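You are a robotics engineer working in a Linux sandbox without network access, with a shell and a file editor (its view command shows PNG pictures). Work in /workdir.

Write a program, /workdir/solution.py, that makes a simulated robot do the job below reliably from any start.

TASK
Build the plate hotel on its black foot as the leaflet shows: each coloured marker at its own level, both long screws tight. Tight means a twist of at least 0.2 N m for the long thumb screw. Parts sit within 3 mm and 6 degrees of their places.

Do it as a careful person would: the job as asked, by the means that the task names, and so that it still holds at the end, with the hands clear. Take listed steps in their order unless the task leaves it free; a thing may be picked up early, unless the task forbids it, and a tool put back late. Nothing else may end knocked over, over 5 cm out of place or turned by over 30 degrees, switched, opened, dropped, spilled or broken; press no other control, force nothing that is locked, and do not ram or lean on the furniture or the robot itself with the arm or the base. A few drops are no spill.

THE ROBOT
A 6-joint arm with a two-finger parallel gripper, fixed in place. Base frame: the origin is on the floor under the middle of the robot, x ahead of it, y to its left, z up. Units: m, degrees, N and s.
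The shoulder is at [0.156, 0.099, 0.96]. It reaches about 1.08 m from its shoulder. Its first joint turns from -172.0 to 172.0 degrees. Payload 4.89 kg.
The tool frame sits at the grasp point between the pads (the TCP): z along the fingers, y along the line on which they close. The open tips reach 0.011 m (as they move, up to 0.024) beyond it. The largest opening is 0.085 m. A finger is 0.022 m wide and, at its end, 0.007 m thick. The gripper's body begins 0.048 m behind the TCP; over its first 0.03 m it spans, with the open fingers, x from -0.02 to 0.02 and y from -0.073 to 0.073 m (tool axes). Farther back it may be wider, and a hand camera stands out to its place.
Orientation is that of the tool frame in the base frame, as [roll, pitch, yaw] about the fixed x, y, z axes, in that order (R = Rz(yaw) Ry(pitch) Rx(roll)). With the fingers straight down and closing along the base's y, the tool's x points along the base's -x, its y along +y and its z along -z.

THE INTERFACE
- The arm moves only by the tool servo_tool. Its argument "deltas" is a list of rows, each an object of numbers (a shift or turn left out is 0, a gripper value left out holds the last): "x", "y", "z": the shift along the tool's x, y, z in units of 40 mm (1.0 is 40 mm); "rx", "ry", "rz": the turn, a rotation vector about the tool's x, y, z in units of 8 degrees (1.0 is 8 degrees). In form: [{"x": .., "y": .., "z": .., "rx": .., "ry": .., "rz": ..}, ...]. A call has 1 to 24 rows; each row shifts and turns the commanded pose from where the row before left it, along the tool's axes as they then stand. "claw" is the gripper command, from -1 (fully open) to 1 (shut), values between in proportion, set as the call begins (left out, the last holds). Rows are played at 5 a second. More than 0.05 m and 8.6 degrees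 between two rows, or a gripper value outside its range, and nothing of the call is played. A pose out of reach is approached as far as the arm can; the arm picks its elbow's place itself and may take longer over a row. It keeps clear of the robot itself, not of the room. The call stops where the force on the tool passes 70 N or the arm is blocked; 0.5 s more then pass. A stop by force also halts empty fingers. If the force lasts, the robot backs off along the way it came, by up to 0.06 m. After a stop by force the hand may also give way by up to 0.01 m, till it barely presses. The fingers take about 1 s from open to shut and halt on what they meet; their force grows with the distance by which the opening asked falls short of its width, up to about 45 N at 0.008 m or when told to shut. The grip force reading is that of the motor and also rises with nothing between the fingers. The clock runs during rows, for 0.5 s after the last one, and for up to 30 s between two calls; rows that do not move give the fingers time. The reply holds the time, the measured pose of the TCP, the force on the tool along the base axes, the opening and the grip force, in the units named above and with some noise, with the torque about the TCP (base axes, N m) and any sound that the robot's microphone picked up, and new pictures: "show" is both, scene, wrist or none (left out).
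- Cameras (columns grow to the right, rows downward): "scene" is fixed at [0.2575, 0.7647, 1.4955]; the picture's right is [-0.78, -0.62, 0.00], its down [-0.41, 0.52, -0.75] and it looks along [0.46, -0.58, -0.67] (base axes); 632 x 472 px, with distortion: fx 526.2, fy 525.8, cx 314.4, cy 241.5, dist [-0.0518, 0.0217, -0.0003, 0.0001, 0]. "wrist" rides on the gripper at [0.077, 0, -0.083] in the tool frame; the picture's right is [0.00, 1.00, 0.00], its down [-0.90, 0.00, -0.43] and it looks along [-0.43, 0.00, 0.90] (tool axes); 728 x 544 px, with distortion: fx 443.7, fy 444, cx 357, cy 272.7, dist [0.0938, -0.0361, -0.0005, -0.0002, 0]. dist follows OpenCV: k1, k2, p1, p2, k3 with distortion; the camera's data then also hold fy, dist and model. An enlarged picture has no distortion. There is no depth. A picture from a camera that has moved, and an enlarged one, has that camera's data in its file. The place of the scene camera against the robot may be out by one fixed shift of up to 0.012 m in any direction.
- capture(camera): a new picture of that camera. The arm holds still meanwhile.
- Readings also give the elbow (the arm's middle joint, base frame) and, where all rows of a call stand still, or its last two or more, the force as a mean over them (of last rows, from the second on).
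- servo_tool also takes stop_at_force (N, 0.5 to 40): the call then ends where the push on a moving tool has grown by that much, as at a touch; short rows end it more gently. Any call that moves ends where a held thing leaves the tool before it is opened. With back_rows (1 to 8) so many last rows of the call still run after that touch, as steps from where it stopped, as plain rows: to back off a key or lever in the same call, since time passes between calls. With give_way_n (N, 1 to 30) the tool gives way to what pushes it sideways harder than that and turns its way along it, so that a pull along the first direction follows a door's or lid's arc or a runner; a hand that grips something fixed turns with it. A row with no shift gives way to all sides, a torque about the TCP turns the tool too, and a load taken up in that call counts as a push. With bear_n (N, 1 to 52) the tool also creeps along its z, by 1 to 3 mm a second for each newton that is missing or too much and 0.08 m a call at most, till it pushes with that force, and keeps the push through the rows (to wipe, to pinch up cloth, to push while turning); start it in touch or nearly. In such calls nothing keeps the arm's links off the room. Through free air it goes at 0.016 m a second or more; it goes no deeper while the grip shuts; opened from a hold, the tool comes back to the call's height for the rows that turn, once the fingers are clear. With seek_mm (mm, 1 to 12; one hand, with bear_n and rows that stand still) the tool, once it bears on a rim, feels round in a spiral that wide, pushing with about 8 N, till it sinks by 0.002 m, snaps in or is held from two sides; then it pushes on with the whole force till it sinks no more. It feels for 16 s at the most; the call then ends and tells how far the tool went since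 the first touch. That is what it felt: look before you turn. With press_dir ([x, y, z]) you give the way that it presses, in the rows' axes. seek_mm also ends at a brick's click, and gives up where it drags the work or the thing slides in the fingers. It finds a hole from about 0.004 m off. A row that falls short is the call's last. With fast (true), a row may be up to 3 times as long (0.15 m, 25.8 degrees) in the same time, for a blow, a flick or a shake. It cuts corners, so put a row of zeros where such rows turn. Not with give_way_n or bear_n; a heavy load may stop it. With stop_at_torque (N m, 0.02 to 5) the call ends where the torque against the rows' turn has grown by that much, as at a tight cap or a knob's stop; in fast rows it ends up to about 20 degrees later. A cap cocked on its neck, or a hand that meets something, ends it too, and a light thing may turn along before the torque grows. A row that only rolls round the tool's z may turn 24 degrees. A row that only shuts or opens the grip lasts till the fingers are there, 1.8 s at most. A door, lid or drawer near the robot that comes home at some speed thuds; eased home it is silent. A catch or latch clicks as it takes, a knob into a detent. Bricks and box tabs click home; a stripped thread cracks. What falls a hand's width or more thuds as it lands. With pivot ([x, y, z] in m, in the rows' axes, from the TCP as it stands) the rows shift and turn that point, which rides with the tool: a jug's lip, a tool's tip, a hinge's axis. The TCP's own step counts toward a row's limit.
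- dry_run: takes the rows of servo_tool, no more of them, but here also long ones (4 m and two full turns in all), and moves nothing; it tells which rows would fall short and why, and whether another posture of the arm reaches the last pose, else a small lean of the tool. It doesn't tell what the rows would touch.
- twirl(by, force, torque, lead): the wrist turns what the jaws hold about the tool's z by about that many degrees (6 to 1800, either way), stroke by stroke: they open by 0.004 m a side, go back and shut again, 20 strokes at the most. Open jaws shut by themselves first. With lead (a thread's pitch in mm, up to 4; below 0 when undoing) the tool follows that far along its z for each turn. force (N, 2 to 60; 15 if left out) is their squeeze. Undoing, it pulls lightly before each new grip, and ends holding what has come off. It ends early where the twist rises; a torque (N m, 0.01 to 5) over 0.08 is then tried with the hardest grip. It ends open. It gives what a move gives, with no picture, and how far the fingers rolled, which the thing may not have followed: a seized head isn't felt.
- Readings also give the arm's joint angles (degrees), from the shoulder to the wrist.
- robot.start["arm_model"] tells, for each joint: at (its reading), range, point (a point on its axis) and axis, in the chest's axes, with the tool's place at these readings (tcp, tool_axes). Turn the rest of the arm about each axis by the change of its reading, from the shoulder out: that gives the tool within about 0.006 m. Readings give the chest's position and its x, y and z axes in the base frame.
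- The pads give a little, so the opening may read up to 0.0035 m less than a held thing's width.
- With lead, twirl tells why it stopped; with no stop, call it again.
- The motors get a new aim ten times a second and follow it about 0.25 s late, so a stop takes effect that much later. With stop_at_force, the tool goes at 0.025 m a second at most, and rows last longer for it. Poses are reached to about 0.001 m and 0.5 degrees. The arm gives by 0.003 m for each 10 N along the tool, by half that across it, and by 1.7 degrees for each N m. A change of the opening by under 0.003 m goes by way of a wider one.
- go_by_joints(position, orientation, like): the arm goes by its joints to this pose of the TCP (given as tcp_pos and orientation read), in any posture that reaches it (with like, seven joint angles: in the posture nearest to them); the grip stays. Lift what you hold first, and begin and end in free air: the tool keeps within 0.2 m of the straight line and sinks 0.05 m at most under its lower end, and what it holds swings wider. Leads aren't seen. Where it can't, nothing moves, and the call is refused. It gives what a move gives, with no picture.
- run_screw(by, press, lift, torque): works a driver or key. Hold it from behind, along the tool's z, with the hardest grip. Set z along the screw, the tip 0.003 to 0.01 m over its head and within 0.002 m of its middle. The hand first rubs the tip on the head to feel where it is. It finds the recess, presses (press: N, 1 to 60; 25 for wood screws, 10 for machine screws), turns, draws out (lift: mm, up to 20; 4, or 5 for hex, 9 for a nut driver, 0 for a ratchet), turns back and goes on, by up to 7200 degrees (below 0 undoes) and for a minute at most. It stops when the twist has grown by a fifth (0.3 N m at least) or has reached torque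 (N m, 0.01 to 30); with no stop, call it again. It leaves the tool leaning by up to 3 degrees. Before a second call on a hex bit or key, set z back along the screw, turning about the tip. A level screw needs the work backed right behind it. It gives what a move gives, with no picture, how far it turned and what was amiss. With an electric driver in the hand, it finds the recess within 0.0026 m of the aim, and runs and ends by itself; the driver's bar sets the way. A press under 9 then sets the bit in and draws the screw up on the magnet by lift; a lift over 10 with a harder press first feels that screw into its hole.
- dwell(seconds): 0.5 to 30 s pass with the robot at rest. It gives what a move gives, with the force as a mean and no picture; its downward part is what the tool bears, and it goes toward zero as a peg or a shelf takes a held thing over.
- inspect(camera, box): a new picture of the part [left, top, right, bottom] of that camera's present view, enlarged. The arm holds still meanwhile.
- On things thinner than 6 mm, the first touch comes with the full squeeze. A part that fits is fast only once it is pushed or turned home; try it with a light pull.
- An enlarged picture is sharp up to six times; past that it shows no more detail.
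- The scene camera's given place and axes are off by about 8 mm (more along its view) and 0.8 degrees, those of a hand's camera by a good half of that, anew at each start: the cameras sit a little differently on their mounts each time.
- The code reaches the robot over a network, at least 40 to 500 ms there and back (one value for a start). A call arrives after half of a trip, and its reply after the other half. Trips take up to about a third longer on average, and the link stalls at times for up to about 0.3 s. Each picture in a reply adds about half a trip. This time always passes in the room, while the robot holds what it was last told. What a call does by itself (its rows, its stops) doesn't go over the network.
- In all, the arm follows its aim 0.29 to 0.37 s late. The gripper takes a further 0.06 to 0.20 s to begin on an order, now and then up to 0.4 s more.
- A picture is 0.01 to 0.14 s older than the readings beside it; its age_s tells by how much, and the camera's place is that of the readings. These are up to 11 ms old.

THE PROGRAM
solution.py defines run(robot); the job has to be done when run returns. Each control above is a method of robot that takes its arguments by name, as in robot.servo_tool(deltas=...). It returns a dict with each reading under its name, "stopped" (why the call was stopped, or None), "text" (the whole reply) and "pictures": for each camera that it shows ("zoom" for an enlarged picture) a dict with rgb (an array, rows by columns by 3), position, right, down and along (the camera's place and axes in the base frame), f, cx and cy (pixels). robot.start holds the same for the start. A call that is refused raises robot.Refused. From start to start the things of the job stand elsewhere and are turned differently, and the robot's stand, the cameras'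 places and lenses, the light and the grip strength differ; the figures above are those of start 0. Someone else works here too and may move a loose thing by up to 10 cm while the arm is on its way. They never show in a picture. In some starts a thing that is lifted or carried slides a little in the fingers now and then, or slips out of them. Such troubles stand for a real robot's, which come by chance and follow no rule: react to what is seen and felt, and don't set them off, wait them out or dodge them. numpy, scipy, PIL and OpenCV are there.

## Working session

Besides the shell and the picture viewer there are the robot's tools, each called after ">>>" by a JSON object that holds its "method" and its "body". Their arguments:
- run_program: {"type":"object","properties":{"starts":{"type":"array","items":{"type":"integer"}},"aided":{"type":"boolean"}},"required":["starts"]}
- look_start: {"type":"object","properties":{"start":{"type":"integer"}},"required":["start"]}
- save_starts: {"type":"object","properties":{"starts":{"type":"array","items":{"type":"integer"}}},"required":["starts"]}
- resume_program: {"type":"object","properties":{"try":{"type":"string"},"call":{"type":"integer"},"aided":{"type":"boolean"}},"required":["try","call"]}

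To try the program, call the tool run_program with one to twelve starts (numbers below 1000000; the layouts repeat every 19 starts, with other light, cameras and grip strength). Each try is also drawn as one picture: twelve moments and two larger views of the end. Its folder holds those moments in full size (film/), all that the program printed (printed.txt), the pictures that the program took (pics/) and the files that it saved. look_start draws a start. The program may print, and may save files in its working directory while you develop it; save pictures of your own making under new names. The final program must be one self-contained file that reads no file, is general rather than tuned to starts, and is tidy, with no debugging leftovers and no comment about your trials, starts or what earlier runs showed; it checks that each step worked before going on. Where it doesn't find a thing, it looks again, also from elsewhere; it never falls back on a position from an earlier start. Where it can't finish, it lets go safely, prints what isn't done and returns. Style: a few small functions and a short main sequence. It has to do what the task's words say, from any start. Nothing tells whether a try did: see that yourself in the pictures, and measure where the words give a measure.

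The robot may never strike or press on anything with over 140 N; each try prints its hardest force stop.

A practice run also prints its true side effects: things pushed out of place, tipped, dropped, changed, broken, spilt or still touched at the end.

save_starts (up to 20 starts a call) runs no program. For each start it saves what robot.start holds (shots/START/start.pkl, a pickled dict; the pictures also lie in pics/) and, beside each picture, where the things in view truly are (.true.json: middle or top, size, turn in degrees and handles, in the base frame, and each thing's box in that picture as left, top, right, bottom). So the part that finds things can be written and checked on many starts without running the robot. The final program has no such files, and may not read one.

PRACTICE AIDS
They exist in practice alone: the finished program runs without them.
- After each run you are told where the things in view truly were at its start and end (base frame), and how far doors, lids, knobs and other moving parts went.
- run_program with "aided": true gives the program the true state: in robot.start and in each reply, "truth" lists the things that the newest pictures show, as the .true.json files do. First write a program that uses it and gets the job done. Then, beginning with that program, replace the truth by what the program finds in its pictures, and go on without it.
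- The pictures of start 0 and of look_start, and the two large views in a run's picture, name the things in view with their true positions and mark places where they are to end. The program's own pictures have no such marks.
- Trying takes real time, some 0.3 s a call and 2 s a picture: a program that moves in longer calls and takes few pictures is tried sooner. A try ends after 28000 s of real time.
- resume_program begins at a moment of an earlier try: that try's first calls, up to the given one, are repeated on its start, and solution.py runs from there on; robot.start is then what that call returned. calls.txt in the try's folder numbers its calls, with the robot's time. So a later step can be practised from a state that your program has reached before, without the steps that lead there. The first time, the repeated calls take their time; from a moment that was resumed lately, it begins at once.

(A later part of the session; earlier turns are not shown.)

>>> {"method": "run_program", "body": {"starts": [5,8]}}

```text
start 5: the program ran to its end; ended at 1669 s after 568 calls; force stops 0; side effects: none; picture: runs/015_start5/film.png
truly, at the start (base frame, m): red level marker middle [0.69, -0.068, 0.752], turned -58.0 degrees; hotel shelf middle [0.705, 0.157, 0.749], turned -87.0 degrees; spacer block middle [0.898, 0.143, 0.761], turned -28.0 degrees; yellow level marker middle [0.562, 0.116, 0.752], turned -16.0 degrees; hotel shelf middle [0.695, -0.16, 0.749], turned -90.0 degrees; spacer block middle [0.872, -0.143, 0.761], turned 171.0 degrees; green level marker middle [0.728, -0.062, 0.752], turned -106.0 degrees; hotel shelf middle [0.703, 0.298, 0.749], turned -90.0 degrees; spacer block middle [0.912, 0.299, 0.761], turned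 113.0 degrees; blue level marker middle [0.588, -0.079, 0.752], turned -89.0 degrees; hotel shelf middle [0.684, -0.303, 0.749], turned -80.0 degrees; spacer block middle [0.932, -0.324, 0.761], turned 174.0 degrees; purple level marker middle [0.589, -0.027, 0.752], turned -142.0 degrees; hotel shelf middle [0.689, 0.445, 0.749], turned -85.0 degrees; head block middle [0.695, -0.523, 0.747], turned -63.0 degrees; long thumb screw middle [0.908, 0.462, 0.846], turned -116.0 degrees
truly, at the end (base frame, m): red level marker middle [0.733, 0.036, 0.772], turned -37.0 degrees; hotel shelf middle [0.825, 0.0, 0.765], turned -90.0 degrees; spacer block middle [0.781, 0.001, 0.827], turned -90.0 degrees; yellow level marker middle [0.732, 0.036, 0.808], turned -38.0 degrees; hotel shelf middle [0.824, 0.0, 0.801], turned -90.0 degrees; spacer block middle [0.781, 0.0, 0.791], turned -90.0 degrees; green level marker middle [0.732, 0.036, 0.844], turned -36.0 degrees; hotel shelf middle [0.824, 0.001, 0.837], turned -90.0 degrees; spacer block middle [0.781, 0.001, 0.863], turned -90.0 degrees; blue level marker middle [0.734, 0.037, 0.88], turned -116.0 degrees; hotel shelf middle [0.825, 0.001, 0.873], turned -90.0 degrees; spacer block middle [0.781, 0.0, 0.899], turned -90.0 degrees; purple level marker middle [0.734, 0.036, 0.916], turned -159.0 degrees; hotel shelf middle [0.825, 0.0, 0.909], turned -90.0 degrees; head block middle [0.771, 0.0, 0.921], turned -90.0 degrees; long thumb screw middle [0.777, -0.027, 0.849], turned -178.0 degrees
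.4 stopped: stopped in row 13: the force on the tool changed by as much as was asked; the commanded pose now lies on the row's line, as far along as the tool got [1.9, -2.6, 1.2]
   inserted [-0.7 -0.3  6.1]
   confirm screw [ 0.6 -0.5  0.   0.   0.   0. ] 0.71
t: 1570.6
tcp_pos: [0.7773, -0.0269, 0.9635]
orientation: [179.4, 0.5, 20.0]
ft_force: [0.5, 0.7, 0.5]
mean force: [0.13, -0.08, 0.04]
wrist_torque: [-0.01, -0.01, 0.02]
opening: 0.0409
finger_force: 0.1
joint angles: [-12.6, 32.8, 0.0, 73.7, 106.4, 90.8, 147.4]
elbow: [0.2836, -0.0444, 1.3163]
chest position: [0.0, 0.0001, 0.9598]
chest axes: [[1.0, 0.0, 0.0], [0.0, 1.0, 0.0], [0.0, 0.0, 1.0]]
fingers rolled: 1060.0
strokes: 7
   [565] t=1641.2 stopped: the twist at the wrist rose to the torque asked for [-0.6, -0.9, 0.2]
t: 1641.2
tcp_pos: [0.7771, -0.0266, 0.9624]
orientation: [-178.8, 0.3, 149.2]
ft_force: [-0.6, -0.9, 0.2]
mean force: [0.02, 0.07, -0.03]
wrist_torque: [-0.01, 0.01, 0.0]
opening: 0.0403
finger_force: 0.0
joint angles: [-12.5, 32.9, 0.0, 73.8, 106.6, 91.2, 18.4]
elbow: [0.289, -0.0419, 1.3161]
chest position: [0.0, 0.0001, 0.9598]
chest axes: [[1.0, 0.0, 0.0], [0.0, 1.0, 0.0], [0.0, 0.0, 1.0]]
fingers rolled: 759.0
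strokes: 7
stopped: the twist at the wrist rose to the torque asked for
   [566] t=1654.5 stopped: the twist at the wrist rose to the torque asked for [0.4, 0.3, 0.2]
t: 1654.5
tcp_pos: [0.777, -0.0266, 0.9626]
orientation: [-179.1, 0.3, 140.9]
ft_force: [0.4, 0.3, 0.2]
mean force: [0.0, -0.07, 0.07]
wrist_torque: [-0.03, 0.01, 0.01]
opening: 0.0393
finger_force: 0.0
joint angles: [-12.5, 32.9, 0.0, 73.8, 106.5, 91.0, 26.6]
elbow: [0.289, -0.0419, 1.3161]
chest position: [0.0, 0.0001, 0.9598]
chest axes: [[1.0, 0.0, 0.0], [0.0, 1.0, 0.0], [0.0, 0.0, 1.0]]
fingers rolled: 0.0
strokes: 2
stopped: the twist at the wrist rose to the torque asked for
   [567] t=1667.0 stopped: the twist at the wrist rose to the torque asked for [0.0, 0.6, -0.3]
t: 1667.0
tcp_pos: [0.777, -0.0267, 0.9627]
orientation: [-179.3, 0.3, 135.0]
ft_force: [0.0, 0.6, -0.3]
mean force: [-0.01, 0.11, 0.06]
wrist_torque: [-0.01, 0.01, 0.02]
opening: 0.0393
finger_force: 0.2
joint angles: [-12.6, 32.8, 0.0, 73.8, 106.5, 90.8, 32.3]
elbow: [0.2859, -0.0425, 1.3181]
chest position: [0.0, 0.0001, 0.9598]
chest axes: [[1.0, 0.0, 0.0], [0.0, 1.0, 0.0], [0.0, 0.0, 1.0]]
fingers rolled: 0.0
strokes: 2
stopped: the twist at the wrist rose to the torque asked for
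calls 568 sim 1668.8 real 2664 cpu 161 from 2681

start 8: the program ran to its end; ended at 1200 s after 429 calls; force stops 0; side effects: none; picture: runs/015_start8/film.png
truly, at the start (base frame, m): red level marker middle [0.553, -0.069, 0.752], turned 47.0 degrees; hotel shelf middle [0.645, 0.06, 0.749], turned -90.0 degrees; spacer block middle [0.816, 0.072, 0.761], turned -66.0 degrees; yellow level marker middle [0.515, 0.092, 0.752], turned 114.0 degrees; hotel shelf middle [0.648, -0.255, 0.749], turned -91.0 degrees; spacer block middle [0.83, -0.293, 0.761], turned 93.0 degrees; green level marker middle [0.655, -0.175, 0.752], turned 164.0 degrees; hotel shelf middle [0.641, 0.199, 0.749], turned -89.0 degrees; spacer block middle [0.997, 0.166, 0.761], turned -6.0 degrees; blue level marker middle [0.51, -0.151, 0.752], turned 80.0 degrees; hotel shelf middle [0.637, -0.415, 0.749], turned -101.0 degrees; spacer block middle [0.832, -0.459, 0.761], turned -65.0 degrees; purple level marker middle [0.649, -0.106, 0.752], turned 121.0 degrees; hotel shelf middle [0.668, 0.357, 0.749], turned -98.0 degrees; head block middle [0.666, -0.587, 0.747], turned -128.0 degrees; long thumb screw middle [0.893, 0.378, 0.846], turned -106.0 degrees
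truly, at the end (base frame, m): red level marker middle [0.684, -0.065, 0.772], turned 61.0 degrees; hotel shelf middle [0.774, -0.099, 0.801], turned -90.0 degrees; spacer block middle [0.731, -0.1, 0.791], turned -90.0 degrees; yellow level marker middle [0.682, -0.064, 0.808], turned 101.0 degrees; hotel shelf middle [0.775, -0.1, 0.765], turned -90.0 degrees; spacer block middle [0.731, -0.099, 0.827], turned -90.0 degrees; green level marker middle [0.682, -0.065, 0.844], turned 170.0 degrees; hotel shelf middle [0.774, -0.099, 0.837], turned -89.0 degrees; spacer block middle [0.731, -0.099, 0.863], turned -89.0 degrees; blue level marker middle [0.682, -0.064, 0.88], turned 108.0 degrees; hotel shelf middle [0.774, -0.099, 0.873], turned -89.0 degrees; spacer block middle [0.731, -0.1, 0.899], turned -89.0 degrees; purple level marker middle [0.682, -0.065, 0.916], turned 129.0 degrees; hotel shelf middle [0.774, -0.099, 0.909], turned -89.0 degrees; head block middle [0.72, -0.1, 0.921], turned -90.0 degrees; long thumb screw middle [0.727, -0.127, 0.849], turned -159.0 degrees
row 13: the force on the tool changed by as much as was asked; the commanded pose now lies on the row's line, as far along as the tool got [0.1, 0.2, 1.1]
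   inserted [-0.3  1.4  6.6]
   confirm screw [ 1.5 -0.9  0.1  0.   0.  -0. ] 0.7
t: 1106.9
tcp_pos: [0.7266, -0.1268, 0.9645]
orientation: [179.3, -0.1, 9.9]
ft_force: [0.6, -0.5, -0.5]
mean force: [0.31, 0.25, -0.1]
wrist_torque: [-0.03, -0.01, 0.01]
opening: 0.0392
finger_force: 0.0
joint angles: [-22.0, 27.2, 0.0, 82.5, 110.2, 90.6, 148.1]
elbow: [0.2429, -0.0658, 1.3384]
chest position: [0.0001, -0.0001, 0.96]
chest axes: [[1.0, 0.0, 0.0], [0.0, 1.0, 0.0], [0.0, 0.0, 1.0]]
fingers rolled: 1070.0
strokes: 7
   [426] t=1174.4 stopped: the twist at the wrist rose to the torque asked for [0.5, -0.2, -0.6]
t: 1174.4
tcp_pos: [0.7267, -0.1264, 0.9625]
orientation: [-179.4, 0.4, 132.4]
ft_force: [0.5, -0.2, -0.6]
mean force: [0.0, -0.11, -0.17]
wrist_torque: [-0.03, 0.02, -0.01]
opening: 0.0405
finger_force: 0.1
joint angles: [-21.9, 27.5, 0.0, 82.2, 109.9, 90.8, 25.8]
elbow: [0.2448, -0.0703, 1.3375]
chest position: [0.0001, -0.0001, 0.96]
chest axes: [[1.0, 0.0, 0.0], [0.0, 1.0, 0.0], [0.0, 0.0, 1.0]]
fingers rolled: 744.0
strokes: 7
stopped: the twist at the wrist rose to the torque asked for
   [427] t=1186.8 stopped: the twist at the wrist rose to the torque asked for [-0.2, 0.2, -0.1]
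t: 1186.8
tcp_pos: [0.7267, -0.1262, 0.9625]
orientation: [-179.5, 0.4, 125.3]
ft_force: [-0.2, 0.2, -0.1]
mean force: [-0.18, -0.09, 0.04]
wrist_torque: [0.02, -0.03, -0.01]
opening: 0.0395
finger_force: 0.1
joint angles: [-21.9, 27.6, 0.0, 82.2, 109.8, 90.7, 32.9]
elbow: [0.2448, -0.0703, 1.3375]
chest position: [0.0001, -0.0001, 0.96]
chest axes: [[1.0, 0.0, 0.0], [0.0, 1.0, 0.0], [0.0, 0.0, 1.0]]
fingers rolled: 0.0
strokes: 2
stopped: the twist at the wrist rose to the torque asked for
   [428] t=1198.8 stopped: the twist at the wrist rose to the torque asked for [-0.2, -0.1, 0.6]
t: 1198.8
tcp_pos: [0.7267, -0.1263, 0.9625]
orientation: [-179.6, 0.4, 121.4]
ft_force: [-0.2, -0.1, 0.6]
mean force: [-0.05, -0.03, -0.1]
wrist_torque: [0.02, -0.03, 0.01]
opening: 0.0395
finger_force: 0.0
joint angles: [-21.9, 27.5, 0.0, 82.2, 109.8, 90.6, 36.7]
elbow: [0.2448, -0.0703, 1.3375]
chest position: [0.0001, -0.0001, 0.96]
chest axes: [[1.0, 0.0, 0.0], [0.0, 1.0, 0.0], [0.0, 0.0, 1.0]]
fingers rolled: 0.0
strokes: 2
stopped: the twist at the wrist rose to the torque asked for
calls 429 sim 1200.3 real 2007 cpu 130 from 2683
```

```bash
cd /workdir; ls src; cat > pr.sh <<'E'
#!/bin/bash
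grep -v -E '^(t:|tcp_pos|orientation|ft_force|mean force|wrist_torque|opening|finger_force|joint angles|elbow|chest|strokes)' /workdir/runs/$1/printed.txt | grep -v 'changed by as much as was asked' | cut -c1-170 | sed 's/  */ /g'
E
chmod +x pr.sh; ./pr.sh 015_start8 | tail -n +21
```

```text
1_shapes.py
2_arm.py
3_vision.py
4_cell.py
5_finding.py
6_handling.py
7_job.py
 purple marker [ 648.6 -105.6 749.8 0. 0. -125.8]
t=86.3 carry spacer [995.2 155.2 739.8 0. 0. -5.9] to [879.7 220.1 739.8 0. 0. 0. ] cost 8.0 [-27.3 13. 23.6]
 confirm spacer [ 0.9 0.3 -0.4 -0. 0. 0.2] 0.88
 gripped [-1. -1.2 -0.1 -0. -0.1 -0.2] 8.1
 hold [ 4.2 0.6 -2.2 -1.2 8.6 0.3] 0.19
 put spacer [-1.2 0.5 1.1] 0
 confirm spacer [-5.4 10.1 -0.4 -0. -0. 15.2] 0.92
Looking again: the spacer is not where it was.
t=186.2 carry shelf [ 593.9 -253.8 739.8 0. 0. -91.4] to [ 719.8 -100. 755.8 -0. 0. -90. ] cost 0.0 [ 0. 0. -52.8]
 confirm shelf [-0.4 -0.5 -0.6 0.1 0. 0.1] 0.92
 gripped [-0.2 -1.7 -0.5 0.2 0.1 -0.3] 43.9
 hold [-0.4 -0. 0.5 -0. -0.3 -0.1] 0.77
 put shelf [ 0.5 -0.5 -0.7] 0
 confirm shelf [ 0.2 0.3 -0.2 0. 0. 0. ] 0.8
t=216.3 carry red marker [ 552.5 -68.6 749.9 0. 0. -164.2] to [ 683.1 -64.3 769.6 -0. 0. -150. ] cost 2.0 [ -13.8 14.6 -134.2]
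 confirm red marker [-0.1 -0.3 -0. 0. -0. 0.5] 0.98
 gripped [ 0.4 -0. -0.1 -0.2 -0.3 0.1] 14.8
 hold [ 0. -0.1 0.1 0. -0.3 -0. ] 1.0
 put red marker [ 1. -0.2 0. ] 0
 confirm red marker [-0.4 0.9 -0. 0. -0. -0.4] 0.98
t=242.7 carry spacer [805.9 68. 739.8 0. 0. -65.5] to [ 719.8 -100. 769.8 -0. 0. -90. ] cost 0.0 [ -0. 0. -60.4]
 confirm spacer [ 0.4 -0.2 -0.4 0. 0. -0.1] 0.79
 gripped [-0.7 -0. 0.1 0.3 -0. 0.5] 43.8
 hold [ 0.7 -0.1 0.3 0.3 -0.4 -0.3] 0.81
 put spacer [-0.2 -0. -1.1] 0
 confirm spacer [-0.3 0. -0.6 0. 0. -0.1] 0.65
t=271.4 carry shelf [590.1 60.4 739.8 -0. 0. -89.8] to [ 719.8 -100. 791.8 -0. 0. -90. ] cost 0.0 [ 0. 0. -81.8]
 confirm shelf [ 0.4 -0.2 -0.3 0.1 -0. -0.1] 0.9
 gripped [-0.2 -1.3 -0.1 -0.1 -0.2 0. ] 44.1
 hold [ 0.1 0. -0. 0.2 0.1 -0.1] 0.77
 put shelf [-0. 0.4 -0.4] 0
 confirm shelf [-0.4 0.1 -0.3 0. 0. 0.1] 0.76
t=296.4 carry yellow marker [ 514.8 91.6 749.8 0. 0. -136.2] to [ 682.8 -63.6 805.5 0. 0. -149.9] cost 2.0 [ -10.4 17.2 -121.9]
 confirm yellow marker [-0.3 -0. -0. 0. -0. -0.1] 0.95
 gripped [-1. -0.8 -0.9 0.1 0.1 0. ] 14.9
 hold [ 1. -0. 0.9 -0. -1.2 -0. ] 0.94
 put yellow marker [-0.2 -0.3 -0.4] 0
 confirm yellow marker [ 0.5 0.2 -0. 0. -0. -0.3] 0.82
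t=322.6 carry spacer [ 841.5 -292.4 739.8 0. 0. 93.2] to [ 719.8 -100. 805.8 -0. 0. -90. ] cost 0.0 [ 0. -0. -57.]
 confirm spacer [ 0.1 0.4 -0.4 -0. -0. -0.1] 0.81
 gripped [ 0.6 0.4 -0.3 0. -0.1 -0. ] 43.9
 hold [-1. 0. 0.6 -0.2 -0.2 0.1] 0.75
 put spacer [ 0.1 0.4 -0.7] 0
 confirm spacer [ 0. -0. -0.5 0. -0. -0.3] 0.72
t=352.7 carry shelf [586.7 198.1 739.8 0. -0. -88.9] to [ 719.8 -100. 827.8 -0. 0. -90. ] cost 0.0 [-0. -0. 84.3]
 confirm shelf [ 0.5 0. -0.4 0. -0. -0.2] 0.96
 gripped [ 0.8 0.6 -0.3 0.1 -0. -0.3] 43.9
 [172] t=368.0 stopped: stopped in row 3: the held thing left the tool; the commanded pose is now the measured one [-1.9, -0.6, 2.1]
Looking again: the arm was stopped on its way.
t=422.4 carry shelf [587.3 198.2 739.8 0. -0. -88.3] to [ 719.8 -100. 827.8 -0. 0. -90. ] cost 0.0 [-0. -0. 84.9]
 confirm shelf [-0.1 -0.3 -0.4 0. -0. -0.2] 0.95
 gripped [ 0.6 -0. -0.1 0.3 -0.1 -0.1] 44.0
 hold [-0.7 0. 0.6 -0.6 -0.2 -0. ] 0.87
 put shelf [-0.3 0.7 -0.6] 0
 confirm shelf [-0.6 -0.1 -0.3 0. -0. 0. ] 0.8
t=453.1 carry green marker [ 656.1 -176.3 748.7 0. 0. 25. ] to [682.7 -63.4 841.5 -0. -0. 30. ] cost 2.0 [-9.8 17.5 60.1]
 confirm green marker [ 0.6 1.5 -0. -0. -0. -1.3] 0.94
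 gripped [-0.3 -0.7 0.8 0.3 -0.2 0.1] 15.0
 hold [-0.8 0.2 0.4 -0.2 0.1 0.1] 0.82
 put green marker [ 0.3 -0.6 7.5] 0
 hold [-0.1 -0. 0.1 -0. -0.4 0. ] 0.9
 put green marker [ 0.7 -0.3 -1.6] 0
 confirm green marker [-2. -0.7 -0. -0. -0. -0.2] 0.5
t=487.7 carry spacer [874.2 230.3 739.8 0. 0. 15. ] to [ 719.8 -100. 841.8 -0. 0. -90. ] cost 0.0 [0. 0. 8.3]
 confirm spacer [-0.4 -0.3 -0.6 0. 0. -0. ] 0.79
 gripped [-0.5 -0.5 0.4 -0.5 0.2 -0.4] 44.1
 [236] t=506.0 stopped: stopped in row 13: the held thing left the tool; the commanded pose is now the measured one [-0.5, -1.0, 0.8]
Looking again: the arm was stopped on its way.
t=559.4 carry spacer [853.4 218.2 739.8 -0. 0. 6.7] to [ 719.8 -100. 841.8 -0. 0. -90. ] cost 0.0 [ 0. -0. 0.7]
 confirm spacer [ 0.6 -0.7 -0.6 0. 0. 0.1] 0.78
 gripped [-0.6 0.5 -1.2 0. 0.2 -0.1] 44.4
 hold [-0.8 0.3 2.4 -0.3 -1.3 0.5] 0.66
 put spacer [ 0.7 -0.7 -1.8] 0
 confirm spacer [-0.9 0.2 -0.6 0. 0. 0.8] 0.7
t=590.7 carry shelf [ 583.7 -404.7 739.8 0. -0. -100.9] to [ 719.8 -100. 863.8 -0. 0. -90. ] cost 0.0 [ -0. -0. -51.6]
 confirm shelf [ 0.2 -0.2 -0.5 0.1 0. 0.1] 0.9
 gripped [ 0. -0.1 -0.3 -0. -0.1 -0.3] 44.0
 hold [-0.2 -0. 0.3 0.2 -0.1 0.3] 0.71
 put shelf [ 0.7 0. -0.7] 0
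 confirm shelf [-0.4 0.6 -0.1 0. 0. 0.3] 0.74
t=618.7 carry blue marker [ 509.7 -150.6 750. 0. 0. -61.2] to [683.2 -63.8 877.6 0. -0. -29.7] cost 2.0 [-17.1 -10.5 -30.7]
 confirm blue marker [-0.1 -0. -0. -0. -0. 0. ] 0.9
 gripped [-0.7 0.4 0.3 0.1 0.3 0. ] 14.9
 hold [ 0.2 0. 2.5 -0. -1.4 0. ] 0.89
 put blue marker [ 1. 0.3 -0.7] 0
 confirm blue marker [-0.6 0.6 -0. -0. -0. -0.3] 0.65
t=644.0 carry spacer [ 822.1 -462.5 739.8 0. 0. -65. ] to [ 719.8 -100. 877.8 -0. 0. -90. ] cost 0.0 [ 0. 0. -25.1]
 confirm spacer [ 1.3 -0.2 -0.4 0. 0. -0.1] 0.72
 gripped [-0. -0.1 0.1 -0.3 0.1 0. ] 43.8
 hold [-0.5 0. 0.3 0.5 -0.6 -0.1] 0.71
 put spacer [ 0.1 -0.1 -0.9] 0
 confirm spacer [-0.5 0. -0.5 0. 0. -0. ] 0.7
t=671.2 carry shelf [613.8 364. 739.8 0. -0. -98.4] to [ 719.8 -100. 899.8 -0. 0. -90. ] cost 0.0 [ 0. -0. -120.]
 confirm shelf [-0.7 0.6 -0.4 0.1 0. 0.1] 0.91
 gripped [-0.3 0.2 -0.5 0.2 -0.1 -0.1] 43.9
 hold [ 0.2 -0. 0.7 0.1 -0. 0.1] 0.65
 put shelf [ 0.6 0.6 -0.6] 0
 confirm shelf [-0.7 0.2 -0.3 0. 0. 0.1] 0.66
t=705.8 carry purple marker [ 648.8 -105.8 749.5 0. 0. 22.1] to [682.9 -63.4 913.5 -0. -0. 30.1] cost 2.0 [-12.5 15.7 50.7]
 confirm purple marker [ 0.4 -0. -0. -0. -0. -0.3] 0.98
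 gripped [-0.3 -0.6 -0.3 0.2 -0.1 0.2] 14.7
 hold [-0.1 0.2 1.4 -0.2 -0.7 0. ] 0.93
 put purple marker [-0.1 -1.1 -0.9] 0
 confirm purple marker [-1.5 -0.9 -0. 0. -0. 0.5] 0.7
t=734.8 carry head block [ 666.3 -586.9 739.8 -0. 0. -127.8] to [ 719.8 -100. 913.8 -0. 0. -90. ] cost 0.0 [ 0. 0. 105.4]
 confirm head block [ 0. 0.1 -0.5 0. -0. -0. ] 0.82
 gripped [ 0.2 -0.6 1. -0.2 0.3 -0. ] 44.1
 hold [-0.4 -0. -0.5 0.2 -0.4 0.1] 0.95
 put head block [-0.2 0.2 -0.7] 0
 confirm head block [ 0. 0.1 -0.5 -0. -0. 0.5] 0.9
t=766.3 carry screw [876.3 322.7 924.8 0. -0. 164. ] to [726.7 -73. 927.2 0. 0. 90.5] cost 6.0 [-53.9 -32. 158.9]
 confirm screw [-0.3 3.3 0.1 -1.2 -0.1 0. ] 0.65
 gripped [ 0.1 -0.5 -0.8 0.1 0. 0.1] 27.0
 inserted [0.3 0.5 6.8]
 confirm screw [-0.7 0.8 0. -0. -0. 0. ] 0.74
fingers rolled: 1070.0
 [396] t=939.3 stopped: it turns too hard, or the strokes slip, at about 0.26 N m [0.3, 0.0, 0.0]
fingers rolled: 680.0
stopped: it turns too hard, or the strokes slip, at about 0.26 N m
 [397] t=963.6 stopped: the twist at the wrist rose to the torque asked for [-0.3, 0.4, -0.3]
fingers rolled: 36.0
stopped: the twist at the wrist rose to the torque asked for
 [398] t=992.7 stopped: the twist at the wrist rose to the torque asked for [-0.9, 0.4, 1.0]
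fingers rolled: 248.0
stopped: the twist at the wrist rose to the torque asked for
t=994.1 carry screw [892.9 380.4 924.8 -0. 0. -91. ] to [ 727.1 -127. 927.3 -0. -0. -89.5] cost 6.0 [ -4.8 59.9 -95.6]
 confirm screw [ 2.8 -1.3 0. 0.5 1. -0. ] 0.66
 gripped [ 0.8 0.6 1. 0.1 0.2 -0.1] 26.0
 inserted [-0.3 1.4 6.6]
 confirm screw [ 1.5 -0.9 0.1 0. 0. -0. ] 0.7
fingers rolled: 1070.0
 [426] t=1174.4 stopped: the twist at the wrist rose to the torque asked for [0.5, -0.2, -0.6]
fingers rolled: 744.0
stopped: the twist at the wrist rose to the torque asked for
 [427] t=1186.8 stopped: the twist at the wrist rose to the torque asked for [-0.2, 0.2, -0.1]
fingers rolled: 0.0
stopped: the twist at the wrist rose to the torque asked for
 [428] t=1198.8 stopped: the twist at the wrist rose to the torque asked for [-0.2, -0.1, 0.6]
fingers rolled: 0.0
stopped: the twist at the wrist rose to the torque asked for
calls 429 sim 1200.3 real 2007 cpu 130 from 2683
```

View /workdir/runs/015_start8/film.png

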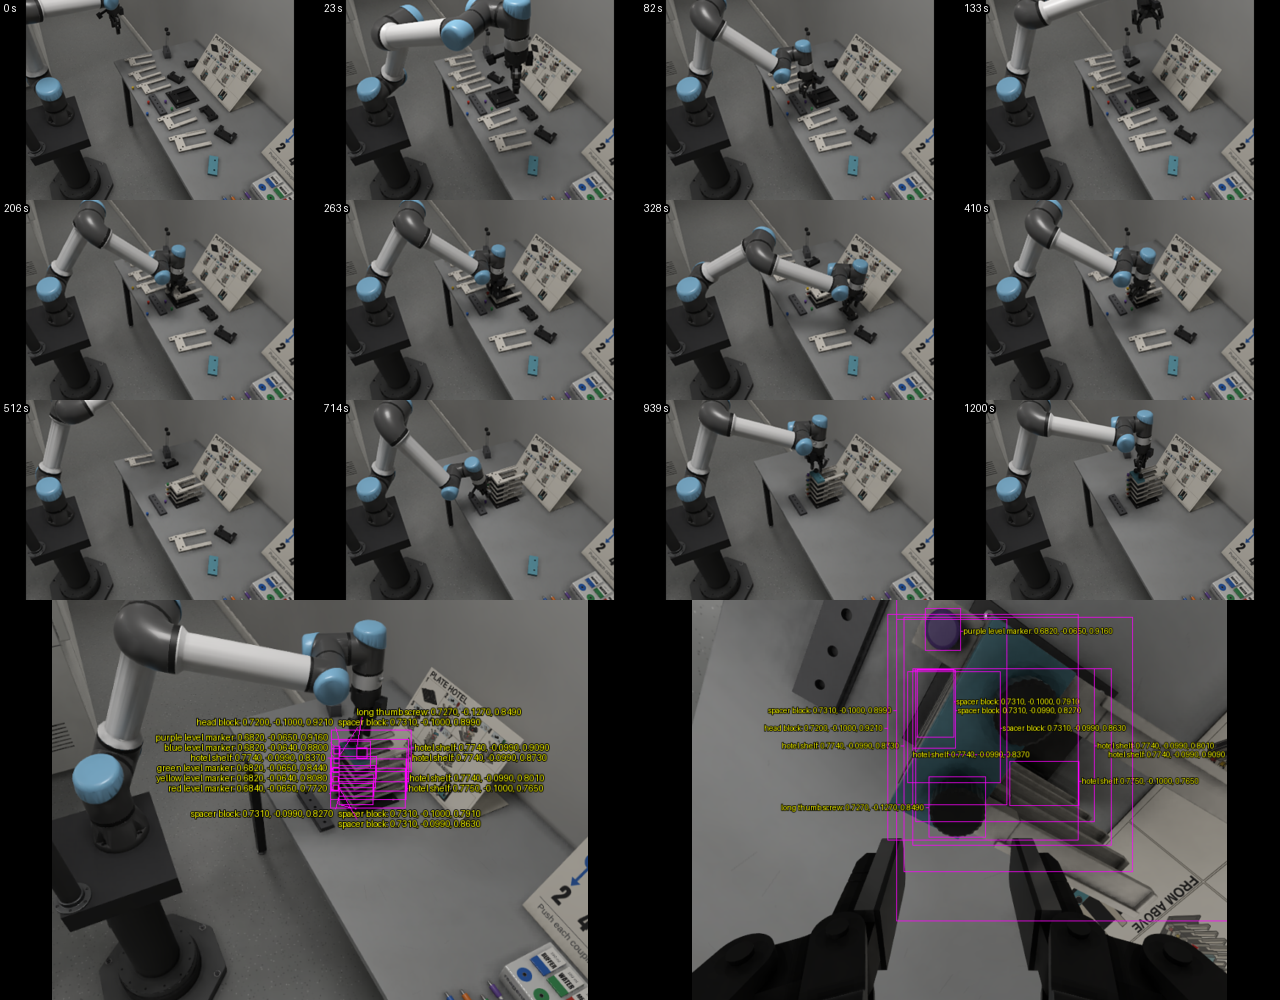

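```bash
cd /workdir && wc -l src/*.py && cat src/1_shapes.py src/2_arm.py
```

```text
  182 src/1_shapes.py
  105 src/2_arm.py
  168 src/3_vision.py
   90 src/4_cell.py
  162 src/5_finding.py
  179 src/6_handling.py
   89 src/7_job.py
  975 total
"""Builds the plate hotel, guided by the hand camera.

Lengths are in mm and angles in degrees. A pose is a 4x4 matrix. The frame of a stacked part
lies under the middle of its back bar, with x along the bar and y along the shelf arms.
"""
from collections import namedtuple
from functools import lru_cache
from itertools import islice, product

import cv2
import numpy as np
from numpy.linalg import inv, norm
from scipy.ndimage import map_coordinates
from scipy.spatial import ConvexHull
from scipy.spatial.distance import cdist
from scipy.spatial.transform import Rotation

LEVEL_COLOURS = ("red", "yellow", "green", "blue", "purple")  # the leaflet's order, bottom to top
HUES = dict(red=33, yellow=78, green=167, teal=222, blue=249, purple=292)
BENCH_HEIGHT = 740  # nominal; measured anew on the foot


class Trouble(Exception):
    """A step did not work."""


# ---------------------------------------------------------------- poses

def pose(x=0.0, y=0.0, z=0.0, rx=0.0, ry=0.0, rz=0.0):
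    matrix = np.eye(4)
    matrix[:3, :3] = Rotation.from_euler("xyz", [rx, ry, rz], degrees=True).as_matrix()
    matrix[:3, 3] = x, y, z
    return matrix


def nudge(step):
    """The pose for a shift and a rotation vector."""
    matrix = np.eye(4)
    matrix[:3, :3] = cv2.Rodrigues(np.radians(step[3:]))[0]
    matrix[:3, 3] = step[:3]
    return matrix


def offset(start, end):
    """The shift and rotation vector that lead from one pose to another, in the axes of the first."""
    step = inv(start) @ end
    return np.r_[step[:3, 3], Rotation.from_matrix(step[:3, :3]).as_rotvec(degrees=True)]


def moved(matrix, points):
    return np.asarray(points) @ matrix[:3, :3].T + matrix[:3, 3]


def raised(matrix, height):
    return pose(z=height) @ matrix


def apart(a, b):
    return norm(a[:3, 3] - b[:3, 3])


def heading(matrix):
    return np.degrees(np.arctan2(matrix[1, 0], matrix[0, 0]))


DOWN = pose(ry=180)


# ---------------------------------------------------------------- shapes

def box(x0, x1, y0, y1, z0, z1):
    return np.array(list(product((x0, x1), (y0, y1), (z0, z1))), float)


def ring(x, y, z, radius, count=16):
    angle = np.arange(count) * 2 * np.pi / count
    return np.c_[x + radius * np.cos(angle), y + radius * np.sin(angle), np.full(count, z)]


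def rod(x, y, *profile):
    """A round body from (height, radius) pairs."""
    return np.vstack([ring(x, y, z, radius) for z, radius in profile])


def pair(corners, axis=0):
    """A body and its mirror image."""
    return [corners, corners * np.where(np.arange(3) == axis, -1, 1)]


class Shape:
    """A union of convex bodies, with the way it looks and the ways to take it."""

    def __init__(self, name, bodies, tone=None, seen=None, spots=(), pits=(), grasps=(), makeshift=(), spins=(0,)):
        self.name, self.bodies, self.corners = name, bodies, np.vstack(bodies)
        self.planes = [np.unique(ConvexHull(body).equations.round(4), axis=0) for body in bodies]
        self.middle = (self.corners.min(0) + self.corners.max(0)) / 2
        self.tone = tone  # what sets it off from its surroundings: "white", "dark" or a hue
        self.seen = seen or bodies  # the bodies that make up its outline
        self.spots, self.pits = spots, pits  # round marks with less, and with more, of that tone
        self.grasps, self.makeshift = grasps, makeshift  # for building, and for moving it to a better place
        self.spins = [pose(rz=spin) for spin in spins]  # turns that leave it as it is

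    def distance(self, points):
        return np.min([(points @ p[:, :3].T + p[:, 3]).max(1) for p in self.planes], 0)

    @lru_cache(None)
    def surface(self):
        points = [self.corners]
        for body, planes in zip(self.bodies, self.planes):
            axes = [np.linspace(a, b, int((b - a) / 5) + 2) for a, b in zip(body.min(0), body.max(0))]
            grid = np.stack(np.meshgrid(*axes), -1).reshape(-1, 3)
            depth = (grid @ planes[:, :3].T + planes[:, 3]).max(1)
            points.append(grid[(depth < 0.05) & (depth > -3)])
        return np.vstack(points)


def tip_reach(opening):
    """How far the fingertips stand beyond the TCP."""
    return np.sqrt(57.5 ** 2 - (opening / 2 - 5.7) ** 2) - 33.3


@lru_cache(None)
def hand(opening):
    """The gripper and its camera in the tool frame; the first six bodies are the fingers."""
    side, tip = opening / 2, tip_reach(opening)
    pad = box(-11, 11, side, side + 7.5, tip - 38, tip)
    link = np.vstack([box(-7, 7, side + 7, side + 12, tip - 6, tip - 5),
                      box(-8, 8, side + 7, side + 19, tip - 42, tip - 41)])
    knuckle = np.vstack([box(-17, 17, side + 1, side + 31, tip - 42, tip - 40), box(-21, 21, 12, 70, -62, -55)])
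    return Shape("hand", pair(pad, 1) + pair(link, 1) + pair(knuckle, 1) + [
        box(-40, 40, -66, 66, -95, -50), rod(0, 0, (-80, 50), (-200, 50)),
        box(-64, -30, -30, 30, -134, -80), box(40, 116, -24, 24, -125, -73)])


Grasp = namedtuple("Grasp", "pose width opening cost")


def grasps(tips, width, turns, cost=0, at=(0, 0)):
    """Grasps from above at a point, with the fingertips at (lean, ahead, height) for each turn of the hand."""
    return [Grasp(pose(*at, rz=turn) @ pose(-side * ahead, 0, height, ry=side * lean) @ DOWN
                  @ pose(z=-tip_reach(width)), width, width + play, cost + lean / 10 + (12 - play) / 2)
            for (lean, ahead, height), turn, play in product(tips, turns, (12, 6))
            for side in ((1, -1) if lean else (1,))]


def bar_grasps(leans):
    tips = [(lean, 0, 2 + 11 * np.sin(np.radians(lean))) for lean in leans]
    return [g for x in (0, -10, 10) for g in grasps(tips, 44, (0, 180), abs(x) / 5, (x, 0))]


SPINS = range(0, 360, 15)
PINS = pair(rod(41, -9, (0, 4), (17, 4), (21, 2)))
FOOT_BODY = [box(-74.6, 74.6, -33.8, 127.4, 0, 5), box(-51, 51, -22, 22, 5, 16), *pair(box(29, 51, 22, 118, 5, 16))]
FOOT = Shape("foot", FOOT_BODY + [pin + (0, 0, 16) for pin in PINS], "dark", FOOT_BODY, pits=pair(ring(27, 7, 16, 4.2)),
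             spots=pair(ring(64, -17, 6.5, 4.4)) + pair(ring(64, 113, 6.5, 4.4)))
SHELF = Shape("shelf", [box(-51, 51, -22, 22, 0, 14), box(-48, -24, -48, -22, 0, 14), *pair(box(29, 51, 22, 157, 0, 14)),
               *pair(box(46, 51, 46, 157, 14, 18))], "white",
              [box(-51, 51, -22, 22, 13.9, 14), box(-48, -24, -48, -22, 13.9, 14),
               *pair(box(29, 51, 22, 157, 13.9, 14)), *pair(box(46, 51, 46, 157, 17.9, 18))],
              spots=[*pair(ring(41, -9, 14, 4.5)), *pair(ring(27, 7, 14, 4.3)), ring(-36, -37, 14, 4.5)],
              grasps=bar_grasps((0, 15, 30)))
SPACER_BODY = [box(-51, 51, -22, 22, 0, 22), *pair(box(29, 51, 22, 44, 18, 22))]
SPACER = Shape("spacer", SPACER_BODY + [pin + (0, 0, 22) for pin in PINS], "dark", SPACER_BODY, pits=pair(ring(27, 7, 22, 4.2)),
               grasps=bar_grasps((0, 15, 30, 42)),
               makeshift=[g for x in (-41, 41) for g in grasps([(0, 0, 24), (30, 5, 29.5), (45, 5, 32)],
                                                               8, range(0, 360, 30), 5, (x, -9))])
HEAD = Shape("head block", [box(-51, 51, -22, 22, 0, 14)], "teal", spots=pair(ring(27, 7, 14, 4.2)), grasps=bar_grasps((0, 15, 30)),
             makeshift=grasps([(30, 0, 7.5), (42, 0, 9.5)], 44, (0, 180), 5))
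MARKER_BODY = [rod(0, 0, (0, 7.5), (14, 7.5), (15, 6.6)), rod(0, 0, (-10, 2.8), (-8.5, 4), (0, 4))]
ENDWISE = [g._replace(pose=g.pose @ pose(rz=90)) for g in grasps([(90, 6, 2.5)], 25, (0,), 4)]
MARKERS = [Shape(f"{colour} marker", MARKER_BODY, colour, spins=SPINS, grasps=grasps([(0, 0, 2.5), (20, 0, 6)], 15, (0,)),
                 makeshift=grasps([(35, -3, 4.7), (45, -1.8, 4.7), (90, 6, 7.5), (135, 1.2, 6.2)], 15, (0,)) + ENDWISE)
           for colour in LEVEL_COLOURS]
KNOB = rod(0, 0, (6, 12.3), (7, 13), (20, 13), (21, 12.3))
SCREW = Shape("screw", [KNOB, rod(0, 0, (0, 7.5), (6, 7.5)), rod(0, 0, (-180, 2.5), (0, 2.5))], "dark", [KNOB], spins=SPINS,
              grasps=[g for g in grasps([(60, 9, 8.5)], 26, (0,)) if g.pose[2, 0] > 0])
RACK = Shape("rack", [box(-86, 86, -20, 20, 0, 16), box(-87, 87, -23, 23, 0, 4)], "dark",
             pits=[ring(x, 0, 16, 4.5) for x in range(-66, 67, 33)])
STAND = Shape("screw stand", [box(-50, 50, -20, 20, 0, 50), box(-51, 51, -23, 23, 0, 4)], "dark")
LEAFLET = Shape("leaflet", [np.vstack([box(-220, 220, 250, 260, 0, 1), box(-220, 220, 350, 360, 270, 280)])])  # in the foot's frame


# ---------------------------------------------------------------- the arm

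SHOULDER = np.array([60.0, 0.0, 960.0])
STRETCH = 806  # from the shoulder to the fourth joint, with the elbow still a little bent


def posture(tool):
    """The arm for a tool pose: its turn, the reach and height of the fourth joint, and the three wrist angles."""
    wrist = tool[:3, 3] - 242 * tool[:3, 2] - SHOULDER
    turn = np.degrees(np.arctan2(wrist[1], wrist[0]) - np.arcsin(134 / max(norm(wrist[:2]), 134)))
    back = pose(rz=-turn)
    angles = Rotation.from_matrix((back @ tool @ DOWN)[:3, :3]).as_euler("YXZ", degrees=True)
    joint = moved(back, wrist) - moved(pose(ry=angles[0]), (100, 0, 0))
    return np.r_[turn, joint[0], joint[2], angles]


def tool_pose(turn, reach, height, pitch, swing, roll):
    return (pose(*SHOULDER, rz=turn) @ pose(reach, 134, height, ry=pitch) @ pose(100, rx=swing)
            @ pose(z=-242, rz=roll) @ DOWN)


def in_reach(tool):
    _, reach, height, pitch, swing, roll = posture(tool)
    return (reach > 180 and np.hypot(reach, height) <= STRETCH + 0.1
            and -80 < pitch < 55 and abs(swing) < 66 and abs(roll) < 168)


def link_balls(tool):
    """Centres of balls of radius 65 that cover the wrist and the forearm."""
    turn, reach, height, pitch, swing, _ = posture(tool)
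    base = pose(*SHOULDER, rz=turn)
    wrist = base @ pose(reach, 0, height, ry=pitch)
    length = np.hypot(reach, height)
    rise = np.arctan2(height, reach) + np.arccos(min((length ** 2 + 425 ** 2 - 392 ** 2) / (850 * length), 1))
    forearm = np.linspace((reach, 0, height), (425 * np.cos(rise), 0, 425 * np.sin(rise)), 7)
    return np.vstack([moved(base, forearm), moved(wrist, [(0, -15, 0), (0, 65, 0), (-15, 134, 0), (50, 134, 0)]),
                      moved(tool, [(0, 0, -200), (0, 0, -260)])])


def effort(start, end):
    """About how many seconds the arm takes from one tool pose to another."""
    return np.max(np.abs(posture(end) - posture(start)) / (16, 220, 220, 40, 40, 40))


def lifted(tool, height):
    """The posture with the tool at least that high, drawn in as far as the arm's length asks."""
    turn, reach, level, *angles = posture(tool)
    level = min(level + max(height - tool[2, 3], 0), STRETCH - 30)
    return np.r_[turn, min(reach, np.sqrt(STRETCH ** 2 - level ** 2)), level, angles]


def eased(path):
    """The path with its last stretch in ever shorter rows."""
    before = path[max(len(path) - 2, 0)]
    return path[:-1] + [before @ nudge(share * offset(before, path[-1])) for share in (0.55, 0.85, 1)]


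def sweep(start, end):
    """Tool poses along an even change of posture, a row apart."""
    count = int(np.ceil(np.max(np.abs(end - start) / (2.6, 40, 40, 6, 6, 7)) - 0.001))
    return [tool_pose(*between) for between in np.linspace(start, end, count + 1)[1:]]


class Arm:
    """The robot's controls in poses and millimetres."""

    def __init__(self, robot):
        self.robot = robot
        self.read(robot.start)
        self.aim = self.at

    def read(self, reply):
        self.at = pose(*1000 * np.array(reply["tcp_pos"]), *reply["orientation"])
        self.opening = 1000 * reply["opening"]
        return reply

    def follow(self, path, pace=48.0, opening=None, **options):
        """Goes straight from pose to pose, at most pace mm a row. False if the move was stopped."""
        rows = []
        if opening is not None:
            options["claw"] = float(np.clip(1 - opening / 42.5, -1, 1))
        for goal in path:
            whole = offset(self.aim, goal)
            count = int(max(norm(whole[:3]) / pace, norm(whole[3:]) / min(pace / 3, 8.4))) + 1
            stops = [self.aim @ nudge(whole * k / count) for k in range(count + 1)]
            rows += [offset(a, b) / (40, 40, 40, 8, 8, 8) for a, b in zip(stops, stops[1:])]
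            self.aim = goal
        for first in range(0, len(rows), 24):
            deltas = [dict(zip(("x", "y", "z", "rx", "ry", "rz"), row.tolist())) for row in rows[first:first + 24]]
            if self.read(self.robot.servo_tool(deltas=deltas, **options))["stopped"]:
                self.aim = self.at
                return False
        return True

    def settle(self, goal):
        """Creeps to a pose until the readings agree with it."""
        for _ in range(3):
            if not self.follow([goal], 5) or apart(self.at, goal) < 0.5:
                break
            self.aim = self.at

    def grip(self, opening):
        self.follow([self.aim], opening=opening)
```

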